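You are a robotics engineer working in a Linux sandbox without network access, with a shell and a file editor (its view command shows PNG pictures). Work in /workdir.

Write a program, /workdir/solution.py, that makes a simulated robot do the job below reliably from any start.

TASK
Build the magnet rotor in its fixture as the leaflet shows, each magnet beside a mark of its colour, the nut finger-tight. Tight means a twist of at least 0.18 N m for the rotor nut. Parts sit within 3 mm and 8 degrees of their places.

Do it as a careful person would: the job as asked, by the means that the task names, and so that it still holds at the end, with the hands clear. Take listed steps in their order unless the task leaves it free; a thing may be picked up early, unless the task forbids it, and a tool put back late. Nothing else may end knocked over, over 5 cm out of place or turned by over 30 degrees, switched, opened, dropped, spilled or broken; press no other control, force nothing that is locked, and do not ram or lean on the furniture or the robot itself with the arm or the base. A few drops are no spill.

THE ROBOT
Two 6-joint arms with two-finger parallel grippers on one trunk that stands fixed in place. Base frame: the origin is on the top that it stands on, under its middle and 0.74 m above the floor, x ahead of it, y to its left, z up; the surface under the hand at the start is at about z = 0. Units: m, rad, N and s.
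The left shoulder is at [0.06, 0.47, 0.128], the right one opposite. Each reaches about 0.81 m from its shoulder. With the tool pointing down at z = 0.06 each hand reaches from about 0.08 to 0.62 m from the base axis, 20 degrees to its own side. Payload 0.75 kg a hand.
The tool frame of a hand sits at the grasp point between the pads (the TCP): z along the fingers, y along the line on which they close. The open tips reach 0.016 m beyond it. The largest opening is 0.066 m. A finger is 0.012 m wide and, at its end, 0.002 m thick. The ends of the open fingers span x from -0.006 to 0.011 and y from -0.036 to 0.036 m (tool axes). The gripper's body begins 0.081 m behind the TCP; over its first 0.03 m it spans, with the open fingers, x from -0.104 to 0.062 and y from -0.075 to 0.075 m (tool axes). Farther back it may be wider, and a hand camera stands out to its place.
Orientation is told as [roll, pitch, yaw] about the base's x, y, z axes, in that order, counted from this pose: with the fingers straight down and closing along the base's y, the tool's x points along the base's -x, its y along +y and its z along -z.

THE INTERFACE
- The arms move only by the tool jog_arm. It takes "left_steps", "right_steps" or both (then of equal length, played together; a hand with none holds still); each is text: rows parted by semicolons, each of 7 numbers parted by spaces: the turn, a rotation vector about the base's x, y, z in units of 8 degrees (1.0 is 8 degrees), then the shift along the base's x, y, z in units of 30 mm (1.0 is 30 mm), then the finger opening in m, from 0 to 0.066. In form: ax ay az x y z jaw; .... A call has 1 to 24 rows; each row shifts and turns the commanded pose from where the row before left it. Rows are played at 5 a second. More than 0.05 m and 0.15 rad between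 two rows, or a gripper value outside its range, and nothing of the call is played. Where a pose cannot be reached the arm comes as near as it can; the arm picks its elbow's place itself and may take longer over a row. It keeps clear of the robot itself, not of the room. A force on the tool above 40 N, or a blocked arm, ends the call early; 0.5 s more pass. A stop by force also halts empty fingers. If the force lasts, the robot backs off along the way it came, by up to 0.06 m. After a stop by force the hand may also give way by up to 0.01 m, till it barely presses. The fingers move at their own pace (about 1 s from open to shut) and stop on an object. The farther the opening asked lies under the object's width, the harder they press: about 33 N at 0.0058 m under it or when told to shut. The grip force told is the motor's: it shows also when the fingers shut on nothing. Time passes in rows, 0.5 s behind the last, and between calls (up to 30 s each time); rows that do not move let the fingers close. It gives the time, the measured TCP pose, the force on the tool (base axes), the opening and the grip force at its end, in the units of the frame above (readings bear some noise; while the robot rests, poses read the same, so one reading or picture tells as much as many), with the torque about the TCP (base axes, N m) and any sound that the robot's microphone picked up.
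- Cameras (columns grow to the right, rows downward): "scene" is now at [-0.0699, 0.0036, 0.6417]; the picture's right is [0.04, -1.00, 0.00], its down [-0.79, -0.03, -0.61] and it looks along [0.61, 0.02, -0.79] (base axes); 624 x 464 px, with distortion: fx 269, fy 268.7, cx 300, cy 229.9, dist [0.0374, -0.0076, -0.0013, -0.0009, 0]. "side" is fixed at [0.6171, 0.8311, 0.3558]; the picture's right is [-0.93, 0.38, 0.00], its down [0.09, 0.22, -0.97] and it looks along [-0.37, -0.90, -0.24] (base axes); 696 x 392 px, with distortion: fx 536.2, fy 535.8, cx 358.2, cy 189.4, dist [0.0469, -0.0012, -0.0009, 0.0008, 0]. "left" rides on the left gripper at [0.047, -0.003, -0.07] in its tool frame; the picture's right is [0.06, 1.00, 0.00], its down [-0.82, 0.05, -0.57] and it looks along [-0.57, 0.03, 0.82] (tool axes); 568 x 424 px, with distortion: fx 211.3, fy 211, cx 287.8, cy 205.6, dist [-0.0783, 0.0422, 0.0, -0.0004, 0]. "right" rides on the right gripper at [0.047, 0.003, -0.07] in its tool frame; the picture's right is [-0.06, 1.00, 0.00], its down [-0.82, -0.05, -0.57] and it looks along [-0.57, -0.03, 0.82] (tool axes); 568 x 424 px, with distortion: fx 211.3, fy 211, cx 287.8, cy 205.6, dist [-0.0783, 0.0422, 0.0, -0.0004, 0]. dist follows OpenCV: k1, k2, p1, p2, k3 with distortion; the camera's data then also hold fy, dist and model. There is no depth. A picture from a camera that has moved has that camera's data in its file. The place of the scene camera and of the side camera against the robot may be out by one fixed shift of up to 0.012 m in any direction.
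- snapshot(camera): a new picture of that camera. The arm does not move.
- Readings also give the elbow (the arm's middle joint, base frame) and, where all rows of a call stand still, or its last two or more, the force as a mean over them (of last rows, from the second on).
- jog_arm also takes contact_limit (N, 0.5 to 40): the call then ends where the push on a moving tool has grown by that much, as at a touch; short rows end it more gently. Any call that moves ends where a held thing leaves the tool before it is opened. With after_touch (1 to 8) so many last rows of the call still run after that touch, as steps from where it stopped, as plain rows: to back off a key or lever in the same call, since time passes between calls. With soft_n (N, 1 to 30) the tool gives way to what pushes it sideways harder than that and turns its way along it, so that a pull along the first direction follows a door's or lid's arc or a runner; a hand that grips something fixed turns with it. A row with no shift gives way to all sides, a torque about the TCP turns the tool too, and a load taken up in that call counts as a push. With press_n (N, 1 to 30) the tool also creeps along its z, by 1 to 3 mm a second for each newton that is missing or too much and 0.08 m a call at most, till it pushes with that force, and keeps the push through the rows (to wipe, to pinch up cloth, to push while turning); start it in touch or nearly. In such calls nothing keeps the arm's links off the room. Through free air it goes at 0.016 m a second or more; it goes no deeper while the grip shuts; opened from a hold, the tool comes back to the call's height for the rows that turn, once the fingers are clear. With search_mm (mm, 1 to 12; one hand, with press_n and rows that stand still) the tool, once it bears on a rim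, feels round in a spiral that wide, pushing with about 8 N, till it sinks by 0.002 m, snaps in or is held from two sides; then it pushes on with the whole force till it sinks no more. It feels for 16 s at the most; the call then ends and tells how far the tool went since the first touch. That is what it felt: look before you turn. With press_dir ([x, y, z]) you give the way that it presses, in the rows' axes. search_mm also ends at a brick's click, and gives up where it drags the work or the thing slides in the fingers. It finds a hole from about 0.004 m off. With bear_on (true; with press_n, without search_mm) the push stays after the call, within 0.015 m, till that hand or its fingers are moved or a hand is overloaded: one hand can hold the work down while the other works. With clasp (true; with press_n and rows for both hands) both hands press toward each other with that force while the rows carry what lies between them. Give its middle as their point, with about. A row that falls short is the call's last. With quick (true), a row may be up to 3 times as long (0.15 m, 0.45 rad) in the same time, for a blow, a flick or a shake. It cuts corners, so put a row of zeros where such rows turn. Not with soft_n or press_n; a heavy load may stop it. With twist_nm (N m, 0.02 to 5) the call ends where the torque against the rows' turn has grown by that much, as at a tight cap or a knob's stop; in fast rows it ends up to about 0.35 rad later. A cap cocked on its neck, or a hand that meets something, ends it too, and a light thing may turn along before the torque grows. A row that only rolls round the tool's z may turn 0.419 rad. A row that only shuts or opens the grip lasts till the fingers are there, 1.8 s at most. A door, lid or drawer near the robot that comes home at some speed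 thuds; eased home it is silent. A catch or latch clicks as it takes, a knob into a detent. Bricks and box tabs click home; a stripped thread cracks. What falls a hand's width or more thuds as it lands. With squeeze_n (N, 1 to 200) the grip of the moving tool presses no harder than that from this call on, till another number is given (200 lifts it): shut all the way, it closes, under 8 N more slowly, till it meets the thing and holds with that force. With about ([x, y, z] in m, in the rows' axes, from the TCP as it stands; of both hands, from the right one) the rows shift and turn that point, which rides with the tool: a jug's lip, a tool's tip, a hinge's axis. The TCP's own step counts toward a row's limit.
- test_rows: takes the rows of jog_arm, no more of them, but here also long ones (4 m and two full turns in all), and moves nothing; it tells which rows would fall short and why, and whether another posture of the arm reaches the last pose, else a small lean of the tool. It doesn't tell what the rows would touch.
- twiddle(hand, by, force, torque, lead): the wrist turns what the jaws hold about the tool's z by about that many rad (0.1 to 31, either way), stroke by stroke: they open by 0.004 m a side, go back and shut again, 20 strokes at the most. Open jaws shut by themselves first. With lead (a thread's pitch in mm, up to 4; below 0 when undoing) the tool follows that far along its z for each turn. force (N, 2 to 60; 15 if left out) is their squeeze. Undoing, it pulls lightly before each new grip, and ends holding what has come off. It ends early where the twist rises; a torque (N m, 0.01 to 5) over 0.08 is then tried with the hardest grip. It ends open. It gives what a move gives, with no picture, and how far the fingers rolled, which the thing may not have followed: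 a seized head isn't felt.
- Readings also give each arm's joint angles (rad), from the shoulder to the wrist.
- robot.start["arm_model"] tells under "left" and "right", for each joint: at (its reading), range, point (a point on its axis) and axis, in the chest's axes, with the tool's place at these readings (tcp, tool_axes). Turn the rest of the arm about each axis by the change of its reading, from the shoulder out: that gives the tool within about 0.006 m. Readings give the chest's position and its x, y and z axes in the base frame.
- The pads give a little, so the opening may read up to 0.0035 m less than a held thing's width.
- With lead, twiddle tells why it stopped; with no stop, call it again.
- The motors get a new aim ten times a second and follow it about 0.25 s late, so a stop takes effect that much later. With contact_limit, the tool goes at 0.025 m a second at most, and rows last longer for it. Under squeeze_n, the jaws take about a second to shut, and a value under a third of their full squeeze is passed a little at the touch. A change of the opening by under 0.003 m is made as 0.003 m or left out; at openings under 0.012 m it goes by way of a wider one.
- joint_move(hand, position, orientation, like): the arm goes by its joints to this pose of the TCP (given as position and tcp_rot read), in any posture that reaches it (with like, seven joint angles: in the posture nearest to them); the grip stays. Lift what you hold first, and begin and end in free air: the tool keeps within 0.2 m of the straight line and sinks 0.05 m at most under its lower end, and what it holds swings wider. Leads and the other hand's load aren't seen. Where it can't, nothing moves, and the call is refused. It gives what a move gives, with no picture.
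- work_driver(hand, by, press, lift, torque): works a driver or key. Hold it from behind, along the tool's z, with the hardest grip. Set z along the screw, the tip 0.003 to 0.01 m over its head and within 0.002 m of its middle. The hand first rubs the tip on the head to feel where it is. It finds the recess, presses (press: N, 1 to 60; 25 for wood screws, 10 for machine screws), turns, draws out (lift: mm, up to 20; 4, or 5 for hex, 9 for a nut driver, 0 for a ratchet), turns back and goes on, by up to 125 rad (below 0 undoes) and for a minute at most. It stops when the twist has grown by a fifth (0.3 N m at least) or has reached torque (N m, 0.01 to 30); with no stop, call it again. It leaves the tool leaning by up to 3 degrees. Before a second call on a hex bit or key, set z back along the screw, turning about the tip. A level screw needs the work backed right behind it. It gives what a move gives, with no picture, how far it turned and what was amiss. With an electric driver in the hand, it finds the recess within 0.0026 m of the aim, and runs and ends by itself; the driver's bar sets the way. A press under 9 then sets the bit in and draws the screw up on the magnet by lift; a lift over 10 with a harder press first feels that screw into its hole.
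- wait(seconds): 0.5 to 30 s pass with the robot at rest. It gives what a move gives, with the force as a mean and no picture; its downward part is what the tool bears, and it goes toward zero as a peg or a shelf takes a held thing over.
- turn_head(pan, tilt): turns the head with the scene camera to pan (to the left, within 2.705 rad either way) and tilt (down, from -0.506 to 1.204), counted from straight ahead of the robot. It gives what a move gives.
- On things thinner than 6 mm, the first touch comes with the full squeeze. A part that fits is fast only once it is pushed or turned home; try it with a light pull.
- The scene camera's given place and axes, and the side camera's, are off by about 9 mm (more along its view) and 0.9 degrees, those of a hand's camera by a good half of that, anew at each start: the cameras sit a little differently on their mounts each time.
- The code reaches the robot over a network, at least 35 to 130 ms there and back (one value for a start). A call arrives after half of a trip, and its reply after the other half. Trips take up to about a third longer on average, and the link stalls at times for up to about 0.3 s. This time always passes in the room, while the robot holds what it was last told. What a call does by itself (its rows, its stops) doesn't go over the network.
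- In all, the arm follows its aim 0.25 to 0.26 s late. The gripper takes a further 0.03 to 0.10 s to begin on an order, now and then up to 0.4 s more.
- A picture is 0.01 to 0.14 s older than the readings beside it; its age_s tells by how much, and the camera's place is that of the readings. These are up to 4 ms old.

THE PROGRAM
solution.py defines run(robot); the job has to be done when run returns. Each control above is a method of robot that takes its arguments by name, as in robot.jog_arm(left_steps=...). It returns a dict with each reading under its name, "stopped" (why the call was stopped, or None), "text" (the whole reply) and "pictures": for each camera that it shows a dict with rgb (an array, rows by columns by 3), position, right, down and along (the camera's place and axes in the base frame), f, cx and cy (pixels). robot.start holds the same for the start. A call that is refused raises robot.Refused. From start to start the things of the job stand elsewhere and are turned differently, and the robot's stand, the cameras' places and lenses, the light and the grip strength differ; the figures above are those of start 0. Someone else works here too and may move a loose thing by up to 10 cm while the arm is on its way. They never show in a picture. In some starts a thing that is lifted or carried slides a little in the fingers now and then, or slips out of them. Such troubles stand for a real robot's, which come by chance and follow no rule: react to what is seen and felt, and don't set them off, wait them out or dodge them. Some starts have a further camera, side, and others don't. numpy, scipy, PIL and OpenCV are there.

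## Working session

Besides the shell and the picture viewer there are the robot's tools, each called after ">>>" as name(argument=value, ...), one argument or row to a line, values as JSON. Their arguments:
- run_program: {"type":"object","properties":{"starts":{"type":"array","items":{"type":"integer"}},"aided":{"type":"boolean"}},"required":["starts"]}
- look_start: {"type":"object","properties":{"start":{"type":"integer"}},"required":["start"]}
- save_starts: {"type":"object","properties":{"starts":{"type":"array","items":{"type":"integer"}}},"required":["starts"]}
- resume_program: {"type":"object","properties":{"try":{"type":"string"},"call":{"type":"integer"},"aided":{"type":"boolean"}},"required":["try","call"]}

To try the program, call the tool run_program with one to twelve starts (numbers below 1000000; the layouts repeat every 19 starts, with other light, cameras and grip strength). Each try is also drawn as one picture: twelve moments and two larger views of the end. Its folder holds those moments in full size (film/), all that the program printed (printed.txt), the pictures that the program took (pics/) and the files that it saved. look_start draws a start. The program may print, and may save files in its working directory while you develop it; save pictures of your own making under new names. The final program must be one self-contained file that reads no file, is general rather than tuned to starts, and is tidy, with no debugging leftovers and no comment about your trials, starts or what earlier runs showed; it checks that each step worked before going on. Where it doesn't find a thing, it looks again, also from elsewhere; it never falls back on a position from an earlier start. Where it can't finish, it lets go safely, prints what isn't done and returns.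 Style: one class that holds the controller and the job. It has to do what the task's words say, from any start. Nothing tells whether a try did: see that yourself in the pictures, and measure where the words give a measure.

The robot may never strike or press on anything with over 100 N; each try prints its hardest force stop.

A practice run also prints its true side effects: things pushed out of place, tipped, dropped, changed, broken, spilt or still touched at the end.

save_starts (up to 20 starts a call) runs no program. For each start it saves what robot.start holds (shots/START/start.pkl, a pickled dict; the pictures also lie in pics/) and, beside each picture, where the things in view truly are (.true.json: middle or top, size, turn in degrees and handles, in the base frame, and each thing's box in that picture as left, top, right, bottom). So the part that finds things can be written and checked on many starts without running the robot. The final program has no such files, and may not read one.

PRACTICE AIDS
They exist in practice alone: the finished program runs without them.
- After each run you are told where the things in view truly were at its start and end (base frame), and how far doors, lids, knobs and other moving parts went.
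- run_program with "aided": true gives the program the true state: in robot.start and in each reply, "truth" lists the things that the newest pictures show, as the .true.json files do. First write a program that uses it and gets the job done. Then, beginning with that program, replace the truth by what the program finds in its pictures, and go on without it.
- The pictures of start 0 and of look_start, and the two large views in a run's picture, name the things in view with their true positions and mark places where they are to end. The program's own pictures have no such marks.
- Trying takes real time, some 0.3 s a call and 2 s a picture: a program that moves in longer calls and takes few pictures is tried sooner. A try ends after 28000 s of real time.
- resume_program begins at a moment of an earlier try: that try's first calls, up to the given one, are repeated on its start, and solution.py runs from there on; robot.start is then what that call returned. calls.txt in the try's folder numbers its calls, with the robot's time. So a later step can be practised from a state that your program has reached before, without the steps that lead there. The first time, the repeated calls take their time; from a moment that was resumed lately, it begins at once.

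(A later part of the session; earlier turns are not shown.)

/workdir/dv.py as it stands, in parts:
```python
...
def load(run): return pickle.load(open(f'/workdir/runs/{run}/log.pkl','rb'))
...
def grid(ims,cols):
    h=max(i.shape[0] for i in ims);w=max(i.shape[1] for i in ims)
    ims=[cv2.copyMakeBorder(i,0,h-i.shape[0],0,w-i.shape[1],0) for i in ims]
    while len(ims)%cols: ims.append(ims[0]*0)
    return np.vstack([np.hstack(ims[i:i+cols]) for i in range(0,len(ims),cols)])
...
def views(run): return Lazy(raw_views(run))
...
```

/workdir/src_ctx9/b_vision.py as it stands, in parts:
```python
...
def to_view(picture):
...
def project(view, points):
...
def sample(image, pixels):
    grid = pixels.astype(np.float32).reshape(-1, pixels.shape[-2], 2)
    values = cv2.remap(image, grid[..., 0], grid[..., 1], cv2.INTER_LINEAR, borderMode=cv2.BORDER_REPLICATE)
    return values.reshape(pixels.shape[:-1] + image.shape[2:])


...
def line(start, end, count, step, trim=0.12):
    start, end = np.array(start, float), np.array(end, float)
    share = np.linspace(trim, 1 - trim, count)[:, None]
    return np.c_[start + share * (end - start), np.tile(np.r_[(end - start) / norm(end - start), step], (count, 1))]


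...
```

```bash
cd /workdir && cat devhook.py d6.py build.py dv.py sm.sh; cat ed.py
```

```text
import pickle,time
np.set_printoptions(suppress=True,linewidth=200)
def fmt(M): v=gap(np.eye(4),M); return f'{np.round(v[:3]*1e3,1)} {np.round(v[3:]/DEG,1)}'
LOG=open('log.txt','w')
def P(*a): print(*a,file=LOG,flush=True)
VIEWS=[]
def keep(tag,view,*frames):
    VIEWS.append(tag)
    with open('views.pk2','ab') as f: pickle.dump((tag,{k:(np.round(v).astype(np.uint8) if k=='image' else v) for k,v in vars(view).items() if k!='light'},frames),f)
def dump(): pass
import traceback,zlib,base64
STATES=[]
def instrument(b):
    T0=time.time(); depth=[0]
    def wrap_(name,after):
        f=getattr(b,name)
        def g(*a,**k):
            r=f(*a,**k); t=after(r,*a,**k)
            if t: P(f'{b.last.get("time_s",0):.0f} {name} {t}')
            return r
        setattr(b,name,g)
    note=b.note; b.last={}; b.calls=0
    def n2(r):
        b.last=r; odd=[l for l in r.get('text','').split('\n') if l and not l.startswith(('time_s','left_','right_','chest','head')) and 'joints allow' not in l]
        if odd: P('   TEXT',r.get('time_s'),' | '.join(odd)[:400])
        return note(r)
    b.note=n2
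    global fit,locate
    fit0=fit; loc0=locate
    def fit2(view,model,*a,**k):
        r=fit0(view,model,*a,**k); b.q=r[1]; b.fitted=(view,r[0]); return r
    def loc2(view,model,*a,**k):
        r=loc0(view,model,*a,**k); b.q=r[1]; b.fitted=(view,r[0]); return r
    fit=fit2; locate=loc2
    nm=lambda m: m.__name__ if hasattr(m,'__name__') else m.func.__name__+''.join(str(len(v) if isinstance(v,list) else v) for v in m.keywords.values())
    def s_after(r,arm,model,guess,*a,**k):
        keep(nm(model),b.view,b.fitted[1] if r is None else r,arm.joints.copy(),b.tool(arm)); return f'#{len(VIEWS)-1} {arm.side[0]} {nm(model)} q{b.q:.2f} '+('NONE '+fmt(b.fitted[1]) if r is None else fmt(inverse(guess)@r))
    wrap_('sight',s_after)
    cl=b.check_load
    def cl2(arm,*a):
        h=arm.held; name=arm.load
        try: cl(arm,*a)
        finally: keep('held '+name,b.fitted[0],b.tool(arm)@arm.held,b.tool(arm)); P(f'{b.last["time_s"]:.0f} held #{len(VIEWS)-1} {name} q{fit0(b.fitted[0],PARTS[name].edges,b.tool(arm)@arm.held,[1e-4]*3+[1e-3]*3,(1.5,))[1]:.2f} w{arm.width*1e3:.1f}',fmt(inverse(h)@arm.held))
    b.check_load=cl2
    wrap_('calibrate_camera',lambda r,arm:f'{r} {fmt(arm.mount)}')
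    wrap_('survey',lambda r,*a:' '.join(f'{k}{np.round(v[:2]*1e3).astype(int)}' for k,v in b.places.items()))
    wrap_('plan_pick',lambda r,name,*a,**k:f'{name} {r[0].side} direct={r[2]} lean {np.degrees(np.arccos(-r[1][2,2])):.0f}')
    wrap_('find_key',lambda r,*a:f'{np.degrees(heading(r[0][:3,0]))-90:.0f} {r[1]}')
    wrap_('travel',lambda r,arm,goal,*a,**k:(lambda m:f'miss {np.round(m*1e3,1)}' if norm(m)>.005 else None)(gap(goal,b.tool(arm))[:3]))
    lo=b.sink; gl=b.nudge
    def lo2(arm,seat,held,*a,**k):
        def at(): m=gap(seat,b.tool(arm)@held); return f'({m[0]*1e3:.1f},{m[1]*1e3:.1f},{m[2]*1e3:.1f}|{arm.force[2]:.0f})'
        L=[at()]
        def gl2(arm,held,*mv):
            gl(arm,held,*mv); L.append('~'*(len(mv)>1)+at())
        b.nudge=gl2
        try: return lo(arm,seat,held,*a,**k)
        finally: b.nudge=gl; P(f'{b.last["time_s"]:.0f} sink {arm.load}',' '.join(L),f'F{norm(arm.force):.0f} e{arm.joints[2]:.2f}')
    b.sink=lo2
    le=b.learn_errors
    def le2(arm,*a,**k):
        e=arm.errors.copy(); r=le(arm,*a,**k)
        if np.abs(arm.errors-e)[:6].max()>.8*DEG: P('   jump',np.round((arm.errors-e)[:6]/DEG,1),'now',np.round(arm.errors[:6]/DEG,1),np.round(arm.errors[12:14]*1e3))
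        return r
    b.learn_errors=le2
    wrap_('sight_fitted',lambda r,arm,name,slot:f'{name} h '+('NONE' if r[0] is None else f'{r[1]*1e3:.1f}'))
    wrap_('put_down',lambda r,arm,slot:str({k:np.round(v[:2]*1e3) for k,v in b.places.items() if k not in('fixture','tray','stand')}))
    wrap_('roll',lambda r,arm,angle,**k:f'{angle/DEG:.0f} {r} j{arm.joints[5]:.2f} w{arm.width*1e3:.1f} M{arm.twist} F{arm.force}' if angle>-.1 else None)
    fp=b.advance
    class Proxy:
        def __init__(s,r): s.r=r
        def __getattr__(s,k):
            f=getattr(s.r,k)
            if not callable(f) or k=='Refused': return f
            def g(*a,**kw): b.calls+=1; return f(*a,**kw)
            return g
    b.robot=Proxy(b.robot)
    def fp2(*a):
        st={k:v for k,v in vars(b).items() if not callable(v) and k not in('robot','view','fitted','last','leaflet')}
        STATES.append((b.calls,a,zlib.compress(pickle.dumps((st,b.leaflet.astype(np.float16)))))); pickle.dump(STATES,open('states.pkl','wb'))
        P('=====' if not b.post or b.mishaps else '-----',*a,f'[{len(STATES)-1}]')
        try: return fp(*a)
        except Trouble as t: P('!!!!!',t,[f'{f.name}' for f in traceback.extract_tb(t.__traceback__)]); raise
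    b.advance=fp2
def start_dev(robot):
    if 'STATE' in globals():
        b=RotorBuilder.__new__(RotorBuilder); b.robot=robot; st,leaf=pickle.loads(zlib.decompress(base64.b64decode(STATE)))
        st.setdefault('mishaps',int(st.get('mishap',0))); vars(b).update(st); b.leaflet=leaf.astype(np.float32); [vars(a).setdefault('barred',[]) for a in b.arms]; n=b.calls; instrument(b); b.calls=n; b.last={'time_s':0}
        return b
    b=RotorBuilder(robot); instrument(b); return b
def run(robot):
    b=start_dev(robot)
    if 'inject' in globals(): inject(b)
    if 'STATE' in globals():
        global STEPS
        n=len(b.mounted); full=STEPS; b.get_ready=lambda:True; adv=b.advance
        b.advance=lambda name,slot: True if full.index((name,slot))<n else adv(name,slot)
    try: b.build()
    except Exception: P(traceback.format_exc()[-900:]); print('FAILED',traceback.format_exc()[-200:])
    finally: dump()
import glob,sys,pickle,base64
# usage: build.py [devfile[,devfile2] [rundir stateindex]]  -> solution.py
s=''.join(open(f).read() for f in sorted(glob.glob('/workdir/src/[a-z]_*.py')))
if len(sys.argv)>1: s+='\n\n'+open('/workdir/devhook.py').read()+'\n'+'\n'.join(open(f).read() for f in sys.argv[1].split(','))
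if len(sys.argv)>2:
    call,step,blob=pickle.load(open(f'/workdir/runs/{sys.argv[2]}/states.pkl','rb'))[int(sys.argv[3])]
    s+=f'\nSTATE={base64.b64encode(blob).decode()!r}\n'; print('call',call,step)
open('/workdir/solution.py','w').write(s.rstrip()+'\n')
# dev helpers on top of the program's sources
import glob,pickle
exec(compile(''.join(open(_f).read() for _f in sorted(glob.glob('/workdir/src/[a-z]_*.py'))),'src','exec'))
np.set_printoptions(suppress=True,linewidth=200)
def load(run): return pickle.load(open(f'/workdir/runs/{run}/log.pkl','rb'))
def fmt(M): v=gap(np.eye(4),M); return f'{np.round(v[:3]*1e3,2)} {np.round(v[3:]/DEG,2)}'
def grid(ims,cols):
    h=max(i.shape[0] for i in ims);w=max(i.shape[1] for i in ims)
    ims=[cv2.copyMakeBorder(i,0,h-i.shape[0],0,w-i.shape[1],0) for i in ims]
    while len(ims)%cols: ims.append(ims[0]*0)
    return np.vstack([np.hstack(ims[i:i+cols]) for i in range(0,len(ims),cols)])
def show(view,items,S=3,pad=8,size=None,txt=None):
    """items: list of (frame, model)"""
    im=cv2.resize(view.image[...,::-1].clip(0,255).astype(np.uint8),None,fx=S,fy=S,interpolation=cv2.INTER_CUBIC); U=[]
    for k,(fr,model) in enumerate(items):
        E=model(apply(inverse(fr),view.pose[:3,3])); u=project(view,apply(fr,E[:,:3])); ok=in_sight(view,u); U.append(u[ok] if ok.any() else u)
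        for p in u[ok]: cv2.circle(im,tuple(np.round(((p+.5)*S-.5)*16).astype(int)),14,[(255,0,255),(255,255,0),(0,255,255)][k%3],-1,cv2.LINE_AA,4)
    if pad is not None:
        U=np.vstack(U); lo=(np.clip(U.min(0)-pad,0,400)*S).astype(int); hi=(np.maximum(U.max(0)+pad,lo/S+20)*S).astype(int); im=im[lo[1]:hi[1],lo[0]:hi[0]]
    if size: im=cv2.resize(im,None,fx=size/max(im.shape[:2]),fy=size/max(im.shape[:2]),interpolation=cv2.INTER_AREA)
    im=np.ascontiguousarray(im)
    if txt: cv2.putText(im,txt,(2,13),0,.45,(255,255,255),1)
    return im
def bundle(views,model,par,free,reaches=(3,2,1.5,1.5),doubt=None):
    """views: [view,frame]; model(par,eye)"""
    n0=len(free)
    for reach in reaches:
        obs=[]
        for v,fr in views:
            eye=apply(inverse(fr),v.pose[:3,3]); obs.append((eye,*trace(v,fr,model(par,eye),reach)))
        def f(j,xp,xv):
            p=dict(par); p.update({k:par[k]+xp[i] for i,k in enumerate(free)}); eye,q,n,ok,_=obs[j]
            return ((project(views[j][0],apply(views[j][1]@twist(xv),model(p,eye)[ok,:3]))-q[ok])*n[ok]).sum(1)
        x=np.zeros(n0+6*len(views)); Js=[]
        for j in range(len(views)):
            r=f(j,x[:n0],np.zeros(6)); Js.append((r,np.array([(f(j,u[:n0]*1e-6,u[n0:]*1e-6)-r)/1e-6 for u in np.eye(n0+6)]).T,np.r_[np.arange(n0),n0+6*j+np.arange(6)]))
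        for it in range(8):
            H=np.diag(np.r_[np.full(n0,1e3),np.tile(np.array(doubt if doubt is not None else [1]*6,float)**-2,len(views))]); g=H@x; R=[]
            for r,J,ix in Js:
                r=r+J@x[ix]; w=1/(1+(r/(reach/4))**2); H[np.ix_(ix,ix)]+=J.T@(J*w[:,None]); g[ix]+=J.T@(w*r); R.append(r)
            x-=np.linalg.solve(H,g)
        for i,k in enumerate(free): par[k]+=x[i]
        for j,v in enumerate(views): v[1]=v[1]@twist(x[n0+6*j:][:6])
    print('med',np.median(np.abs(np.concatenate(R))).round(3),{k:round(float(par[k])*1e3,2) for k in par})
def rectify(view,frame,half,res):
    g=[np.arange(-h,h+res/2,res) for h in half]; A,B=np.meshgrid(-g[0],-g[1],indexing='ij')
    return np.ascontiguousarray(sample(view.image,project(view,apply(frame,np.stack([A,B,0*A],-1))))[...,::-1].clip(0,255).astype(np.uint8))
def plot(series,title='',size=(420,230)):
    w,h=size; im=np.full((h,w,3),255,np.uint8); S=[np.asarray(s,float) for s in series]
    lo=min(s.min() for s in S); hi=max(s.max() for s in S)+1e-9
    st=10**np.floor(np.log10((hi-lo)/2)); st*=[1,2,5][int((hi-lo)/st>6)+int((hi-lo)/st>12)]
    Yp=lambda v:(h-8-(v-lo)/(hi-lo)*(h-24))
    for g in np.arange(np.ceil(lo/st)*st,hi,st): cv2.line(im,(0,int(Yp(g))),(w,int(Yp(g))),(220,220,220)); cv2.putText(im,f'{g:.3g}',(0,int(Yp(g))),0,.35,(0,0,0))
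    for s,c in zip(S,[(0,0,0),(0,0,255),(255,0,0),(0,160,0)]):
        p=np.c_[30+np.arange(len(s))*(w-34)/max(len(s)-1,1),Yp(s)].astype(np.int32); cv2.polylines(im,[p],False,c)
        for q in p: cv2.circle(im,tuple(q),2,c,-1)
    cv2.putText(im,title,(40,12),0,.45,(0,0,0)); return im
def raw_views(run):
    import os
    d=glob.glob(f'/workdir/runs/{run}'+'*'*(run[-1]!='/'))[0]
    if os.path.exists(d+'/views.pkl'): yield from pickle.load(open(d+'/views.pkl','rb'))
    elif os.path.exists(d+'/views.pk2'):
        with open(d+'/views.pk2','rb') as f:
            while f.peek(1): yield pickle.load(f)
def mkview(d):
    v=SimpleNamespace(**d); v.image=balanced(v.image); v.light=v.image**GAMMA; return v
class Lazy(list):
    def __getitem__(s,i):
        t,d,fr=list.__getitem__(s,i); return t,mkview(d),fr
    def __iter__(s): return (s[i] for i in range(len(s)))
def views(run): return Lazy(raw_views(run))
def state(run,i):
    import zlib
    call,step,blob=pickle.load(open(f'/workdir/runs/{run}/states.pkl','rb'))[i]
    st,leaf=pickle.loads(zlib.decompress(blob)); b=RotorBuilder.__new__(RotorBuilder); vars(b).update(st); b.leaflet=leaf.astype(np.float32); return b
for d in runs/$1_*; do echo "## $d $(grep -c . $d/calls.txt) calls"; grep -E '^=====|^!!!!!|^[0-9]+ put_down|Error|^[0-9]+ sight_fitted' $d/log.txt | sed 's/===== //; s/ None//; s/^[0-9]* sight_fitted [a-z]* //; s/^[0-9]* put_down.*/put_down/; s/'"'"'fp2'"'"', '"'"'advance'"'"', //; s/, '"'"'g'"'"'//g; s/; the commanded pose is now the measured one//; s/ (the readings are from after the stop)//; s/, .glide., .play.//; s/ was stopped: stopped in//; s/ ([a-z]* hand)//' | tr -d "'" | tr '\n' ';' | sed 's/;h / h/g' | cut -c1-1500; echo; done
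M,S,D,J,H='src/c_models.py','src/c_search.py','src/d_arm.py','src/e_job.py','devhook.py'
B='src/b_vision.py'
def sub(f,a,b,n=1):
    s=open(f).read(); assert s.count(a)>=1,(f,a); assert n==0 or s.count(a)==n,(f,a,s.count(a)); open(f,'w').write(s.replace(a,b))
def cut(f,start,end,new):
    s=open(f).read(); i=s.index(start); j=s.index(end,i) if end else len(s); open(f,'w').write(s[:i]+new+s[j:])
```

```bash
cd /workdir && ls runs/046_start96 runs/046_start96/film | head -40; sh sm.sh 046 | grep -A1 -E "start(90|91|96|98)" | cut -c1-1500
```

```text
runs/046_start96:
calls.txt
film
film.png
log.txt
pics
printed.txt
solution.py
states.pkl
views.pk2

runs/046_start96/film:
00_0s.png
01_18s.png
02_41s.png
03_65s.png
04_88s.png
05_108s.png
06_145s.png
07_182s.png
08_229s.png
09_288s.png
10_356s.png
11_419s.png
## runs/046_start90 1108 calls
shaft [0] h-1.2;core [2] h-1.9;red 1 [4];put_down h0.0;red 3 [6];put_down h2.0;red 5 [8];put_down h2.0;blue 0 [10];put_down h2.0;blue 2 [12];put_down h2.0;blue 4 [14];put_down h0.0;ring [16];!!!!! the ring is not where it seemed to be [fetch, pick_loose];ring [17];put_down;ring [18] h-3.7;nut [19];!!!!! the left arm was stopped: it came too near the robots body [fetch, pick_loose, close_in, travel];nut [20] h10.1 h8.9 h7.6 h6.7 h5.4 h4.2 h2.7 h1.5;nut [21] h2.2;
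--
## runs/046_start91 580 calls
shaft [0] h-1.6;core [2] h-1.3;red 1 [4] h2.0;red 3 [6] h2.0;red 5 [8] h2.0;blue 0 [10];!!!!! the right arm cannot reach [0.131 0.06  0.152] [mount, glide, track];blue 0 [11];put_down;!!!!! the blue is not where it seemed to be [fetch, pick_loose];blue 0 [12];!!!!! the fingers did not close on the blue [fetch, pick_loose, grasp];blue 0 [13];!!!!! the fingers did not close on the blue [fetch, pick_loose, grasp];blue 0 [14];!!!!! the fingers did not close on the blue [fetch, pick_loose, grasp];blue 0 [15];!!!!! the right arm row 7: the force on the tool passed its limit at 40 N [fetch, pick_loose, travel];blue 0 [16];!!!!! the right arm row 2: the force on the tool passed its limit at 43 N [fetch, pick_loose, travel];blue 0 [17];!!!!! the right arm row 2: the force on the tool passed its limit at 44 N [fetch, pick_loose, travel];blue 0 [18];!!!!! the right arm row 3: the force on the tool passed its limit at 44 N [fetch, pick_loose, travel];blue 0 [19];!!!!! the right arm row 3: the force on the tool passed its limit at 45 N [fetch, pick_loose, travel];blue 0 [20];!!!!! the right arm row 3: the force on the tool passed its limit at 54 N [fetch, pick_loose, travel];blue 0 [21];!!!!! the right arm row 3: the force on the tool passed its limit at 43 N [fetch, pick_loose, travel];
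--
## runs/046_start96 345 calls
shaft [0];!!!!! the left arm row 10: the held thing left the tool [mount];shaft [1] h-1.4;core [2] h-1.5;red 1 [4] h0.0;red 3 [6] h2.0;red 5 [8] h0.0;blue 0 [10];!!!!! the right arm row 6: the held thing left the tool [mount, travel];blue 0 [11];!!!!! the right arm row 4: the force on the tool passed its limit at 44 N [fetch, pick_loose, travel];blue 0 [12];!!!!! the right arm row 2: the force on the tool passed its limit at 43 N [fetch, pick_loose, travel];blue 0 [13];!!!!! the right arm row 2: the force on the tool passed its limit at 42 N [fetch, pick_loose, travel];blue 0 [14];!!!!! the right arm row 3: the force on the tool passed its limit at 46 N [fetch, pick_loose, travel];blue 0 [15];!!!!! the right arm row 3: the force on the tool passed its limit at 48 N [fetch, pick_loose, travel];blue 0 [16];!!!!! the right arm row 3: the force on the tool passed its limit at 46 N [fetch, pick_loose, travel];blue 0 [17];!!!!! the right arm row 3: the force on the tool passed its limit at 54 N [fetch, pick_loose, travel];blue 0 [18];!!!!! the right arm row 2: the force on the tool passed its limit at 48 N [fetch, pick_loose, travel];blue 0 [19];!!!!! the right arm row 2: the force on the tool passed its limit at 44 N [fetch, pick_loose, travel];blue 0 [20];!!!!! the right arm row 3: the force on the tool passed its limit at 46 N [fetch, pick_loose, travel];blue 0 [21];!!!!! the right arm row 2: the force on the tool passed its limit at 52 N [fetch, pick_loose, travel];
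--
## runs/046_start98 244 calls
shaft [0] h-1.4;core [2];!!!!! the left arm row 10: the held thing left the tool [mount, travel];core [3];!!!!! the core is not where it seemed to be [fetch, pick_loose];core [4];!!!!! the core is not where it seemed to be [fetch, pick_loose];core [5];!!!!! the core is not where it seemed to be [fetch, pick_loose];core [6];!!!!! the core is not where it seemed to be [fetch, pick_loose];core [7];!!!!! the core is not where it seemed to be [fetch, pick_loose];core [8];!!!!! the core is not where it seemed to be [fetch, pick_loose];core [9];!!!!! the right arm was stopped: it came too near the robots body [fetch, pick_loose, travel];core [10];!!!!! the left arm row 5: the force on the tool passed its limit at 40 N [fetch, pick_loose, travel];core [11];!!!!! the core is not where it seemed to be [fetch, pick_loose];core [12];!!!!! the right arm was stopped: it came too near the robots body [fetch, pick_loose, travel];core [13];
```

View /workdir/start0/pics/000_scene.png

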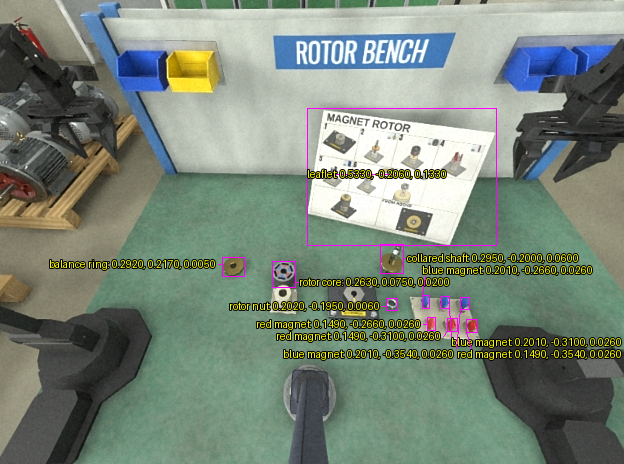

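View /workdir/runs/046_start96/film/11_419s.png

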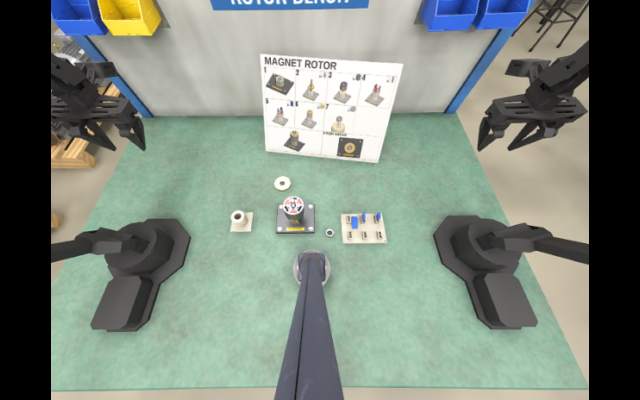

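```bash
cd /workdir && grep -E "survey|!!!!!|=====" runs/046_start96/log.txt | tail -32 | cut -c1-220 | head -14;  grep -E "survey|!!!!!" runs/046_start98/log.txt | cut -c1-200; grep -B12 -A12 "not where" runs/046_start90/log.txt | cut -c1-200
```

```text
!!!!! the left arm was stopped: stopped in row 10 (left hand): the held thing left the tool; the commanded pose is now the measured one ['fp2', 'advance', 'mount', 'glide', 'play']
===== shaft None [1]
===== core None [2]
102 survey fixture[162  46] tray[ 128 -164] stand[144 218] core[-74 238] ring[288  96] nut[112 -60]
===== red 1 [4]
===== red 3 [6]
===== red 5 [8]
===== blue 0 [10]
!!!!! the right arm was stopped: stopped in row 6 (right hand): the held thing left the tool; the commanded pose is now the measured one ['fp2', 'advance', 'mount', 'g', 'travel', 'glide', 'play']
===== blue 0 [11]
374 survey fixture[162  46] tray[ 126 -165] stand[144 218] ring[288  96] nut[112 -60] blue[ 614 -560]
!!!!! the right arm was stopped: stopped in row 4 (right hand): the force on the tool passed its limit at 44 N (the readings are from after the stop); the commanded pose is now the measured one ['fp2', 'advance', 'fetch'
===== blue 0 [12]
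!!!!! the right arm was stopped: stopped in row 2 (right hand): the force on the tool passed its limit at 43 N (the readings are from after the stop); the commanded pose is now the measured one ['fp2', 'advance', 'fetch'
11 survey fixture[210  74] tray[ 168 -134] shaft[270  -8] core[334 114] ring[316 298] nut[338 -56] stand[194 240]
116 survey fixture[210  74] tray[ 168 -134] stand[194 240] core[334 114] ring[316 298] nut[338 -56]
!!!!! the left arm was stopped: stopped in row 10 (left hand): the held thing left the tool; the commanded pose is now the measured one ['fp2', 'advance', 'mount', 'g', 'travel', 'glide', 'play']
159 survey fixture[210  74] tray[ 168 -134] stand[194 240] core[352  86] ring[316 298] nut[338 -56]
!!!!! the core is not where it seemed to be ['fp2', 'advance', 'fetch', 'pick_loose']
175 survey fixture[210  74] tray[ 168 -134] stand[194 240] core[426 558] ring[316 298] nut[338 -56]
!!!!! the core is not where it seemed to be ['fp2', 'advance', 'fetch', 'pick_loose']
191 survey fixture[210  74] tray[ 168 -134] stand[194 240] core[-96 464] ring[316 298] nut[338 -56]
!!!!! the core is not where it seemed to be ['fp2', 'advance', 'fetch', 'pick_loose']
216 survey fixture[210  74] tray[ 168 -134] stand[194 240] core[418 558] ring[316 298] nut[338 -56]
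!!!!! the core is not where it seemed to be ['fp2', 'advance', 'fetch', 'pick_loose']
232 survey fixture[210  74] tray[ 168 -134] stand[194 240] core[446 552] ring[316 298] nut[338 -56]
!!!!! the core is not where it seemed to be ['fp2', 'advance', 'fetch', 'pick_loose']
249 survey fixture[210  74] tray[ 168 -134] stand[194 240] core[  2 -54] ring[326 304] nut[346 -56]
!!!!! the core is not where it seemed to be ['fp2', 'advance', 'fetch', 'pick_loose']
290 survey fixture[210  74] tray[ 168 -134] stand[194 240] core[-22 -46] ring[316 298] nut[338 -56]
!!!!! the right arm was stopped: it came too near the robot's body ['fp2', 'advance', 'fetch', 'pick_loose', 'g', 'travel', 'glide', 'play']
310 survey fixture[210  74] tray[ 168 -134] stand[194 240] core[480 558] ring[326 304] nut[346 -56]
!!!!! the left arm was stopped: stopped in row 5 (left hand): the force on the tool passed its limit at 40 N (the readings are from after the stop); the commanded pose is now the measured one ['fp2', 
330 survey fixture[210  74] tray[ 168 -134] stand[194 240] core[396 558] ring[312 296] nut[332 -56]
!!!!! the core is not where it seemed to be ['fp2', 'advance', 'fetch', 'pick_loose']
345 survey fixture[210  74] tray[ 168 -134] stand[194 240] core[-22 -46] ring[316 298] nut[338 -56]
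!!!!! the right arm was stopped: it came too near the robot's body ['fp2', 'advance', 'fetch', 'pick_loose', 'g', 'travel', 'glide', 'play']
949 held #148 blue q0.68 w4.0 [ 0. -0.  0.] [ 0. -0. -0.]
949 sight #149 l core_edges5 q0.90 [-0.1  0.1 -0.1] [-0.   0.2  0.9]
954 sink blue (-0.7,-1.2,50.7|4) (-1.3,-1.1,49.2|3) (-1.5,-0.6,46.7|3) (-1.2,-0.4,45.2|3) (-0.8,0.1,43.3|4) (-0.2,0.5,42.0|3) F4 e1.49
960 sink blue (-0.2,0.5,42.0|3) (-0.1,-0.2,41.3|4) (0.3,0.3,39.1|4) (0.6,0.1,38.0|3) (0.3,0.6,35.4|4) (0.1,0.4,34.6|4) (0.2,0.2,33.2|5) F5 e1.52
962 sink blue (0.2,0.2,33.2|5) (0.1,0.4,29.0|4) (0.0,0.2,25.4|4) (-0.1,-0.4,22.2|4) F5 e1.54
----- blue 4 [15]
970 sight #150 l core_edges5 q0.90 [ 0.  -0.2  0. ] [-0.2  0.2  1.2]
970 sight_fitted blue h 0.0
===== ring None [16]
978 survey fixture[262 104] tray[ 222 -106] stand[256 268] ring[270 288] nut[346   4]
978 plan_pick ring left direct=False lean 17
988 sight #151 l ring_edges q0.34 NONE [241.8 269.2  -3. ] [0.2 0.  0. ]
!!!!! the ring is not where it seemed to be ['fp2', 'advance', 'fetch', 'pick_loose']
===== ring None [17]
996 survey fixture[262 104] tray[ 222 -106] stand[256 268] ring[340 122] nut[346   4]
996 plan_pick ring left direct=False lean 32
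1013 sight #152 l ring_edges q0.88 [12.5  5.7  0.1] [ 0.1 -0.  -0.1]
1013 plan_pick ring left direct=False lean 17
   jump [-0.  -0.4  0.5  0.9  1.6  0.1] now [-0.   0.2  0.   2.5  2.8  1.8] [255.  93.]
1024 sight #153 l ring_edges q0.93 [-10.5   0.6  -1.1] [-0.4 -1.7  0.1]
1026 sight #154 l ring_edges q0.90 [-1.4  0.3 -0.7] [-0.1 -1.   0. ]
1028 sink None (0.5,1.9,10.3|-1) (0.9,0.7,10.0|0) (0.7,-0.7,9.8|0) (0.1,-0.4,7.5|1) F8 e1.41
1036 sink None (0.1,-0.4,7.5|1) (0.3,-0.6,6.9|2) (-0.1,-0.7,5.7|2) (-0.6,-0.1,4.2|1) (-0.3,-0.4,3.9|3) (-0.1,-0.6,3.4|2) (0.3,-0.8,3.0|3) (0.4,-0.8,0.9|3) (0.4,-0.9,-0.1|4) F5 e1.43
1040 held #155 ring q0.84 w55.3 [ 0.4  0.  -1.1] [-0.8 -0.7  0. ]
1046 held #156 ring q0.53 w55.3 [0.  0.  0.1] [-0.   0.2 -0. ]
```

```bash
cd /workdir && cat t38.py | head -50; ls shots/0 shots/0/pics; python - <<'E'
import json,glob,numpy as np
d=json.load(open(glob.glob('/workdir/shots/0/**/*scene*.true.json',recursive=True)[0])); print(str(d)[:900])
E
```

```text
import sys; sys.argv=['','x']
exec(open('t36.py').read().split("stats={}")[0])
o=[]
for s in range(200,260):
    R=truth(s); v=to_view(pickle.load(open(f'shots/{s}/start.pkl','rb'))['pictures']['scene'])
    leaf=leaflet_distance(v); F=peaks(likeness(v,'fixture')*(leaf>0),1,.3)[0][0]; T=peaks(likeness(v,'tray')*(leaf>0),1,.1)[0]
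    o.append(f'{s}:{np.round((F-R["fixture"])[:2]*1e3).astype(int)}{np.round((T[0]-F-R["tray"]+R["fixture"])[:2]*1e3).astype(int)}')
print(' '.join(o))
shots/0:
pics
start.pkl

shots/0/pics:
000_left.json
000_left.png
000_left.true.json
000_right.json
000_right.png
000_right.true.json
000_scene.json
000_scene.png
000_scene.true.json
000_side.json
000_side.png
000_side.true.json
{'time_s': 0.0, 'things': [{'name': 'collared shaft', 'centre': [0.295, -0.2, 0.06], 'size': [0.056, 0.056, 0.12], 'yaw': -121.0, 'tilt': 0, 'foot_top_z': [0.0, 0.12], 'box': [380, 244, 403, 273]}, {'name': 'rotor core', 'centre': [0.263, 0.075, 0.02], 'size': [0.058, 0.058, 0.04], 'yaw': -37.0, 'tilt': 0, 'foot_top_z': [0.0, 0.04], 'box': [272, 261, 295, 287]}, {'name': 'red magnet', 'centre': [0.149, -0.266, 0.026], 'size': [0.005, 0.018, 0.04], 'yaw': -90.0, 'tilt': 0, 'foot_top_z': [0.006, 0.046], 'box': [427, 317, 435, 330]}, {'name': 'blue magnet', 'centre': [0.201, -0.266, 0.026], 'size': [0.005, 0.018, 0.04], 'yaw': -90.0, 'tilt': 0, 'foot_top_z': [0.006, 0.046], 'box': [422, 295, 429, 308]}, {'name': 'red magnet', 'centre': [0.149, -0.31, 0.026], 'size': [0.005, 0.018, 0.04], 'yaw': -90.0, 'tilt': 0, 'foot_top_z': [0.006, 0.046], 'box': [447, 318, 457, 331]}, {'name': 'blue magn
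```

```bash
cd /workdir && cat t36.py; cat > t58.py <<'E'
from dv import *
import json
ims=[]
for s in range(19):
    st=pickle.load(open(f'shots/{s}/start.pkl','rb')); v=to_view(st['pictures']['scene'])
    T={t['name']:t for t in json.load(open(f'shots/{s}/pics/000_scene.true.json'))['things']}
    print(s,' '.join(f"{k[-5:]}{np.round(np.array(T[k]['centre'][:2])*100).astype(int)}" for k in T if 'magnet' not in k or 'tray' in k))
    g=np.stack(np.meshgrid(np.arange(.95,-.3,-.005),np.arange(.8,-.8,-.005),[0.],indexing='ij'),-1)[:,:,0]
    im=np.ascontiguousarray(sample(v.image,project(v,g))[...,::-1].clip(0,255).astype(np.uint8))
    for y in (-.5,.5): cv2.line(im,(int((.8-y)/.005),0),(int((.8-y)/.005),300),(0,0,255))
    for x in (.6,0): cv2.line(im,(0,int((.95-x)/.005)),(400,int((.95-x)/.005)),(0,0,255))
    cv2.putText(im,str(s),(2,14),0,.5,(255,255,255)); ims.append(im)
cv2.imwrite('v/a.png',grid(ims,5))
E
python t58.py
```

```text
from dv import *
import dv,json,sys
NM={'collared shaft':'shaft','rotor core':'core','balance ring':'ring','rotor nut':'nut'}
def truth(s):
    T={}
    for f in glob.glob(f'shots/{s}/pics/*.true.json'):
        for t in json.load(open(f))['things']: T.setdefault(t['name'],{})[tuple(t['centre'])]=t
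    R={NM[n]:np.array(list(T[n])[0])*[1,1,0] for n in NM if n in T}
    B=np.array(list(T['blue magnet'])).mean(0)*[1,1,0]; R['fixture']=B+[.009,.21,0]; R['tray']=B-[.026,0,0]; R['stand']=R['fixture']+[-.005,.17,0]; return R
if sys.argv[1]=='raw': dv.balanced=lambda rgb: np.asarray(rgb,np.float32)
stats={}
for s in range(200,260):
    R=truth(s); v=to_view(pickle.load(open(f'shots/{s}/start.pkl','rb'))['pictures']['scene'])
    leaf=leaflet_distance(v); F=peaks(likeness(v,'fixture')*(leaf>0),1,.3)[0][0]; off=F-R['fixture']
    free=(leaf>0)&(norm(CELLS)>.05); f2=free&(np.abs(CELLS-F)[...,:2]>[.04,.05]).any(-1)&(np.abs(CELLS-R['tray']-off)[...,:2]>[.045,.065]).any(-1)
    for n in R:
        S=likeness(v,n)*(free if n in('fixture','tray') else f2); near=norm(CELLS-R[n]-off)<.03
        others=np.any([norm(CELLS-R[k]-off)<.04 for k in R],0)
        stats.setdefault(n,[]).append((S[near].max(),S[~others].max(),s))
for n,l in stats.items():
    l=np.array(l); print(n,'true',np.sort(l[:,0])[[0,1,2,3,4,len(l)//2]].round(2),l[np.argsort(l[:,0])[:4],2].astype(int),'false',np.sort(l[:,1])[[-1,-2,-3,len(l)//2]].round(2))
0 shaft[ 30 -20]  core[26  8]  ring[29 22] r nut[ 20 -20] aflet[ 53 -21]
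1 shaft[18 20]  core[-8 24]  ring[29 10] r nut[11 -6] aflet[50 -5]
2 shaft[23 15]  core[24 24]  ring[25 -1] r nut[ 23 -23] aflet[44 -6]
3 shaft[28  1]  core[34 14]  ring[32 34] r nut[34 -3] aflet[54 11]
4 shaft[43 14]  core[31 26]  ring[41 -2] r nut[ 38 -24] aflet[61  6]
5 shaft[ 15 -10]  core[ 5 25]  ring[18 28] r nut[ 30 -10] aflet[48 -9]
6 shaft[40 15]  core[42 -3]  ring[36 40] r nut[ 48 -23] aflet[62  8]
7 shaft[25 41]  core[36 19]  ring[34 -7] r nut[ 27 -23] aflet[56 10]
8 shaft[44 19]  core[52 29]  ring[14 15] r nut[ 42 -18] aflet[66  0]
9 shaft[14 -2]  core[35 28]  ring[26 28] r nut[30 -8] aflet[56  4]
10 shaft[ 19 -15]  core[ 10 -14]  ring[20 24] r nut[ 28 -17] aflet[ 47 -14]
11 shaft[44 15]  core[38 -1]  ring[22  5] r nut[ 42 -22] aflet[60 -6]
12 shaft[40 20]  core[11 32]  ring[13 15] r nut[41  2] aflet[59 12]
13 shaft[12 -8]  core[16  9]  ring[25 24] r nut[ 25 -12] aflet[50 -5]
14 shaft[34 34]  core[18 28]  ring[35 12] r nut[35  0] aflet[60 10]
15 shaft[16 31]  core[24 14]  ring[26 34] r nut[18  3] aflet[44  7]
16 shaft[17  4]  core[36  2]  ring[32 17] r nut[ 26 -23]
17 shaft[23 23]  core[13 32]  ring[ 7 12] r nut[ 21 -31] aflet[ 40 -10]
18 shaft[16 -7]  core[37  9]  ring[14 13] r nut[32 -8] aflet[ 65 -12]
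```

View /workdir/v/a.png

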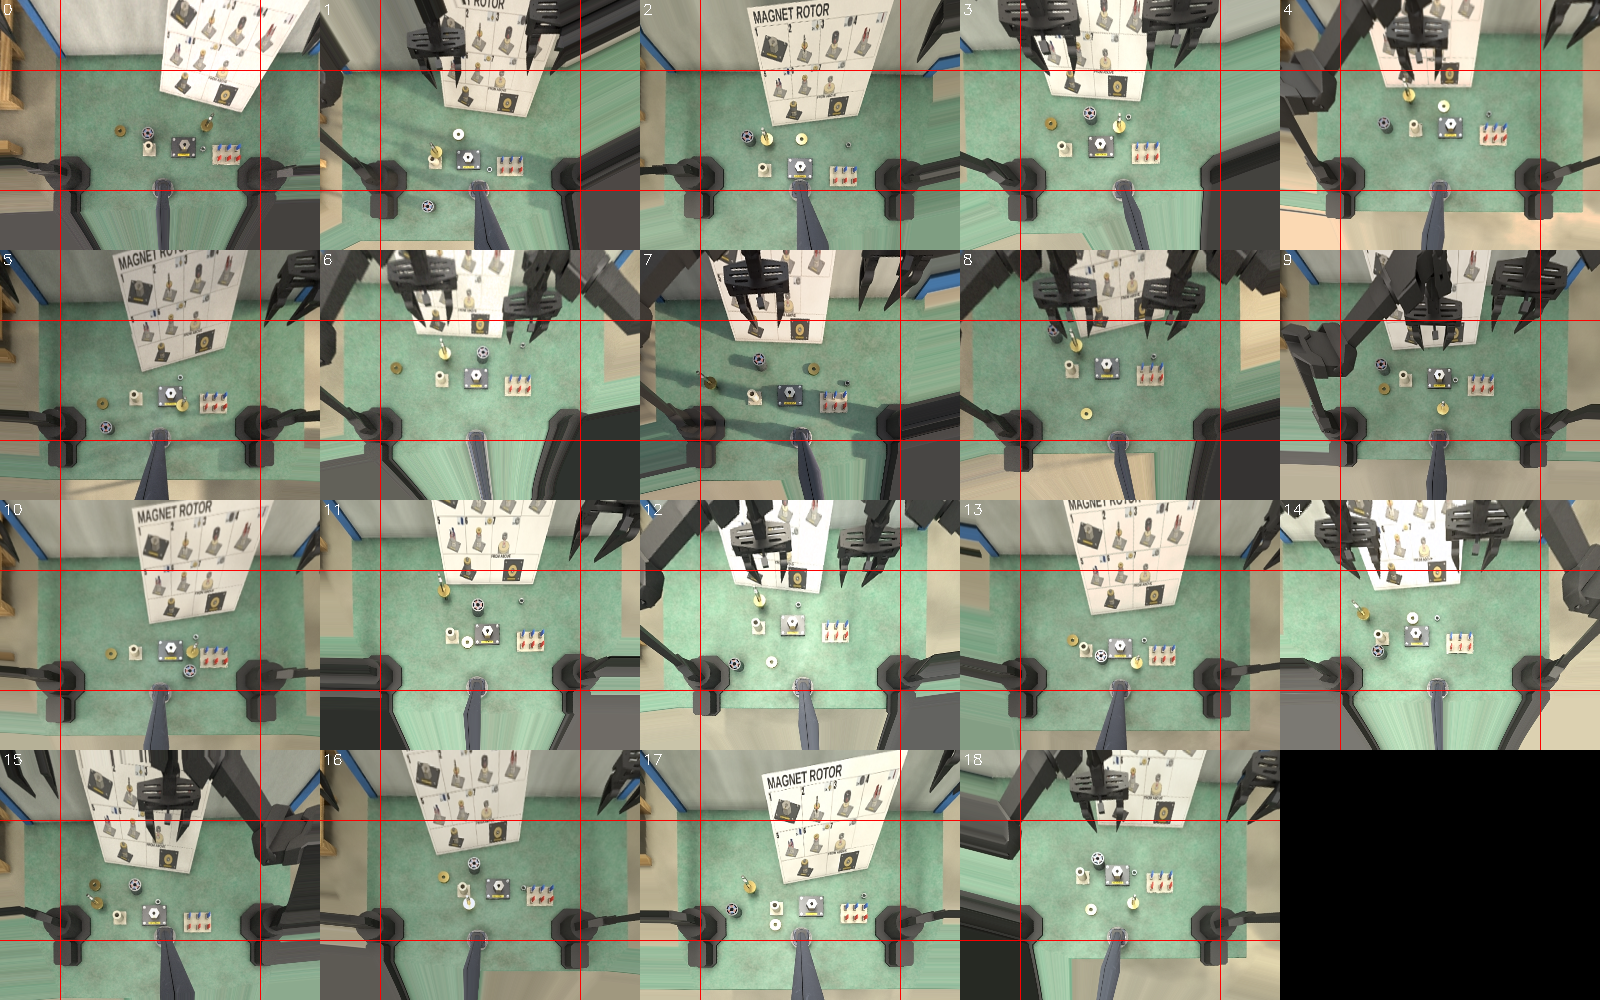

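```bash
cd /workdir && grep -E "sight #|=====" runs/046_start98/log.txt | tail -22 | head -8 | cut -c1-150; grep -E "sight #|=====|held" runs/046_start91/log.txt | tail -26 | cut -c1-130; grep -E "sight #|=====|held|survey" runs/044_start68/log.txt | head -30 | cut -c1-150; cat t55.py t54.py
```

```text
123 sight #23 l core_edges q1.00 [ 3.6 -0.6  1.5] [-0.1 -0.1  1. ]
128 sight #24 l core_edges q1.00 [ 1.  -0.1  0. ] [0. 0. 0.]
130 sight #25 l core_edges q0.96 [-0.2  0.4  0. ] [-0.1  0.   0.1]
===== core None [3]
166 sight #27 l core_edges q0.15 NONE [365.7 156.7 -11.7] [-0.4 -0.7 98.9]
===== core None [4]
182 sight #28 l core_edges q0.10 NONE [448.6 609.2  18.6] [  0.3   0.2 166.6]
===== core None [5]
===== blue 0 [11]
518 held #84 blue q0.00 w3.8 [-9.8  0.   1.8] [ 0. 12.  0.]
520 held #85 blue q0.44 w3.8 [ 0.3 -0.   2.3] [ 0.  -0.6  0. ]
564 sight #86 l magnet_edgesblue q0.95 NONE [260.4  -6.2 -23. ] [   8.7   -9.2 -148.6]
===== blue 0 [12]
592 sight #87 l magnet_edgesblue q0.90 [ 0.2  0.  -0.7] [-0.1 -0.  -0.1]
597 sight #88 l magnet_edgesblue q0.90 [ 0.2 -0.4  0.5] [-0.6 -0.2 -0.3]
606 sight #89 l magnet_edgesblue0.0 q0.90 [ 12.2  -3.2 -25.9] [ 0.8  0.8 -0.5]
608 sight #90 l magnet_edgesblue0.0 q0.73 [ 5.9  1.1 -5.9] [1.7 4.4 1.1]
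===== blue 0 [13]
648 sight #91 l magnet_edgesblue q0.93 [-0.   0.  -1.2] [-0.1  1.7 -0.4]
654 sight #92 l magnet_edgesblue q0.90 [ 4.3  0.3 -8.9] [0.4 0.  0.5]
663 sight #93 l magnet_edgesblue0.0 q0.90 [  0.5   2.5 -24.2] [2.7 0.9 0.5]
664 sight #94 l magnet_edgesblue0.0 q0.75 [ 6.8  1.9 -7. ] [1.7 3.4 0.1]
===== blue 0 [14]
704 sight #95 l magnet_edgesblue q0.90 [-0.1  0.6 -5.5] [ 0.6 -0.2  0.1]
709 sight #96 l magnet_edgesblue q0.93 [ 0.4  0.1 -5.7] [ 0.1  2.1 -0.5]
717 sight #97 l magnet_edgesblue0.0 q0.92 [ 12.4   2.6 -27.2] [ 2.8 -1.  -0.7]
719 sight #98 l magnet_edgesblue0.0 q0.70 [ 6.5  1.9 -4.8] [1.7 3.7 0.8]
===== blue 0 [15]
===== blue 0 [16]
===== blue 0 [17]
===== blue 0 [18]
===== blue 0 [19]
===== blue 0 [20]
===== blue 0 [21]
===== shaft None [0]
8 survey fixture[270 -62] tray[ 232 -272] shaft[448 142] core[386 -14] ring[228  40] nut[ 432 -228] stand[256 118]
18 sight #0 l rotor_edges0() q0.99 [-10.4  14.   -0. ] [-0.  -0.   0.5]
22 sight #1 l rotor_edges0() q0.98 [-1.3  2.8 -0. ] [-0.2 -0.  -0. ]
28 sight #2 l shaft_edges q0.83 [-2.3 -7.9 -2.4] [-0.1 -0.1  0. ]
34 sight #3 l shaft_edges q0.90 [-7.4 -0.1  0. ] [-0.  0. -0.]
36 sight #4 l shaft_edges q0.83 [1.6 1.6 0.1] [-0.  0. -0.]
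38 sight #5 l shaft_edges q0.86 [ 2.4  1.2 -0.4] [ 0. -0.  0.]
41 sight #6 l shaft_edges q0.89 [ 2.  -0.7  0.2] [-0.  0. -0.]
43 sight #7 l shaft_edges q0.93 [ 2.7 -1.7 -0.1] [0.  0.1 0. ]
45 sight #8 l shaft_edges q0.90 [ 0.1 -2.2  0.8] [ 0.1 -0.   0. ]
47 sight #9 l shaft_edges q0.88 [-0.2 -2.8 -0.4] [ 0.  -0.1 -0. ]
49 sight #10 l shaft_edges q0.90 [-1.7 -1.2  0. ] [-0.1  0.  -0. ]
51 sight #11 l shaft_edges q0.92 [-1.9 -0.6  0.2] [-0.1  0.  -0. ]
53 sight #12 l shaft_edges q0.85 [-1.9  0.4 -0. ] [0. 0. 0.]
55 sight #13 l shaft_edges q0.95 [-1.9  1.3 -0.1] [0. 0. 0.]
63 sight #14 l shaft_edges q0.86 [5.5 6.3 1.6] [-0. -0.  0.]
65 sight #15 l shaft_edges q0.78 [-0.6 -0.5  0.9] [ 0.1 -0.   0. ]
71 held #16 shaft q0.19 w15.4 [0. 0. 0.] [0. 0. 0.]
85 held #17 shaft q0.55 w15.4 [11.6  1.9 -7.9] [ -0.1 -11.5   0.1]
95 held #18 shaft q0.55 w15.4 [0. 0. 0.] [0. 0. 0.]
131 survey fixture[270 -62] tray[ 232 -272] stand[256 118] shaft[154 -68] core[386 -14] ring[228  40] nut[ 432 -228]
139 sight #19 r rotor_edges0() q0.98 [-0.7 10.9  0.3] [-0.  -0.   0.8]
143 sight #20 r rotor_edges0() q0.98 [-0.1  0.2 -0. ] [-0.  0. -0.]
147 sight #21 r shaft_edges q0.42 NONE [140.4 -53.5   1.8] [  1.8   3.1 -18. ]
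===== shaft None [1]
156 survey fixture[270 -62] tray[ 232 -272] stand[256 118] shaft[208  36] core[386 -14] ring[276 122] nut[ 432 -228]
163 sight #22 r shaft_edges q0.73 NONE [231.4  47.  -39.6] [  1.2   1.4 -17.9]
===== shaft None [2]
174 survey fixture[270 -62] tray[ 232 -272] stand[256 118] shaft[208  36] core[386 -14] ring[276 122] nut[ 432 -228]
from dv import *
D=pickle.load(open('heldmag.pkl','rb'))
def mk(w): w=SimpleNamespace(**vars(w)); w.image=w.image.astype(np.float32); w.light=w.image**GAMMA; return w
P=pose(.035*Z); ims=[]
for n,i,c,w,tool,h,first in D:
    if first is None: continue
    v=mk(w); before=tool@first
    s,q=slid_magnet(v,before,c); e=gap(np.eye(4),inverse(before@P)@s@P)
    doubt=[0.001, 0.0004, 0.002, 0.01, 0.05, 0.01]
    if q>.5 and (abs(e[0])>.0015 or abs(e[2])>.003 or abs(e[4])>4*DEG):
        q0=fit(v,PARTS[c].edges,before,np.array(doubt)*.2,(2,1.5))[1]; s1,q1=fit(v,PARTS[c].edges,s,doubt,(2,1.5))
        print(n,i,c,round(q,2),(e[[0,2]]*1e3).round(1),round(e[4]/DEG),'outline',round(q0,2),round(q1,2))
        v.hidden=None; ims.append(show(v,[(before,PARTS[c].edges),(s1,PARTS[c].edges)],3,None,None,f'{n[:3]}{n[9:]} {i}')[60:420,75:225])
cv2.imwrite('v/a.png',grid(ims[:40],10))
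from dv import *
import os
out=[]
for d in sorted(glob.glob('runs/03[7-9]_*')+glob.glob('runs/04*_*')):
    n=os.path.basename(d); last=None
    for i,(tag,v,fr) in enumerate(raw_views(n+'/')):
        if tag.startswith('magnet_edges'): last=None
        if tag in('held red','held blue'):
            v=mkview(v); h=inverse(fr[1])@fr[0]; c=project(v,apply(fr[1],np.array([[0,0,.012]])))[0].astype(int); x0,y0=c[0]-50,c[1]-75
            w=SimpleNamespace(pose=v.pose,focus=v.focus,lens=v.lens,middle=v.middle-[x0,y0],image=np.round(v.image[y0:y0+170,x0:x0+100]).astype(np.uint8),hidden=v.hidden[y0:y0+170,x0:x0+100].copy())
            out.append((n,i,tag[5:],w,fr[1],h,last)); last=h if last is None else last
pickle.dump(out,open('heldmag.pkl','wb')); print(len(out))
```

```bash
cd /workdir && python - <<'E'
from dv import *
ims=[]
for r,i in (('046_start98',27),('044_start68',21),('046_start91',87),('046_start91',89)):
    t,v,fr=views(r)[i]; ims.append(cv2.resize(v.image[...,::-1].astype(np.uint8)[20:300,120:470],None,fx=2,fy=2,interpolation=cv2.INTER_CUBIC))
cv2.imwrite('v/a.png',grid(ims,2))
E
python t55.py | cut -c1-100
```

```text
037_start38 68 red 0.86 [0.5 0. ] -10 outline 0.67 0.5
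039_start38 68 red 0.64 [0.5 4.5] 5 outline 0.83 0.92
039_start39 58 red 0.92 [0.5 0.5] -8 outline 0.5 0.78
046_start91 35 red 0.81 [-1.5 -1. ] -4 outline 0.9 1.0
046_start91 37 red 0.89 [-1. -0.] -5 outline 0.76 0.74
046_start91 39 red 0.92 [-1.  0.] -4 outline 0.83 1.0
046_start91 41 red 0.94 [-0.5  0.5] -8 outline 0.83 0.48
046_start91 43 red 0.87 [-2.  -0.5] -1 outline 0.34 1.0
046_start91 54 red 0.71 [-0.  -0.5] -4 outline 0.64 0.67
046_start91 82 blue 0.6 [ 5. -2.] -45 outline 0.9 0.0
046_start95 78 red 0.67 [ 2.  -3.5] 7 outline 0.71 0.76
046_start95 79 red 0.65 [ 1.  -0.5] 5 outline 0.67 1.0
```

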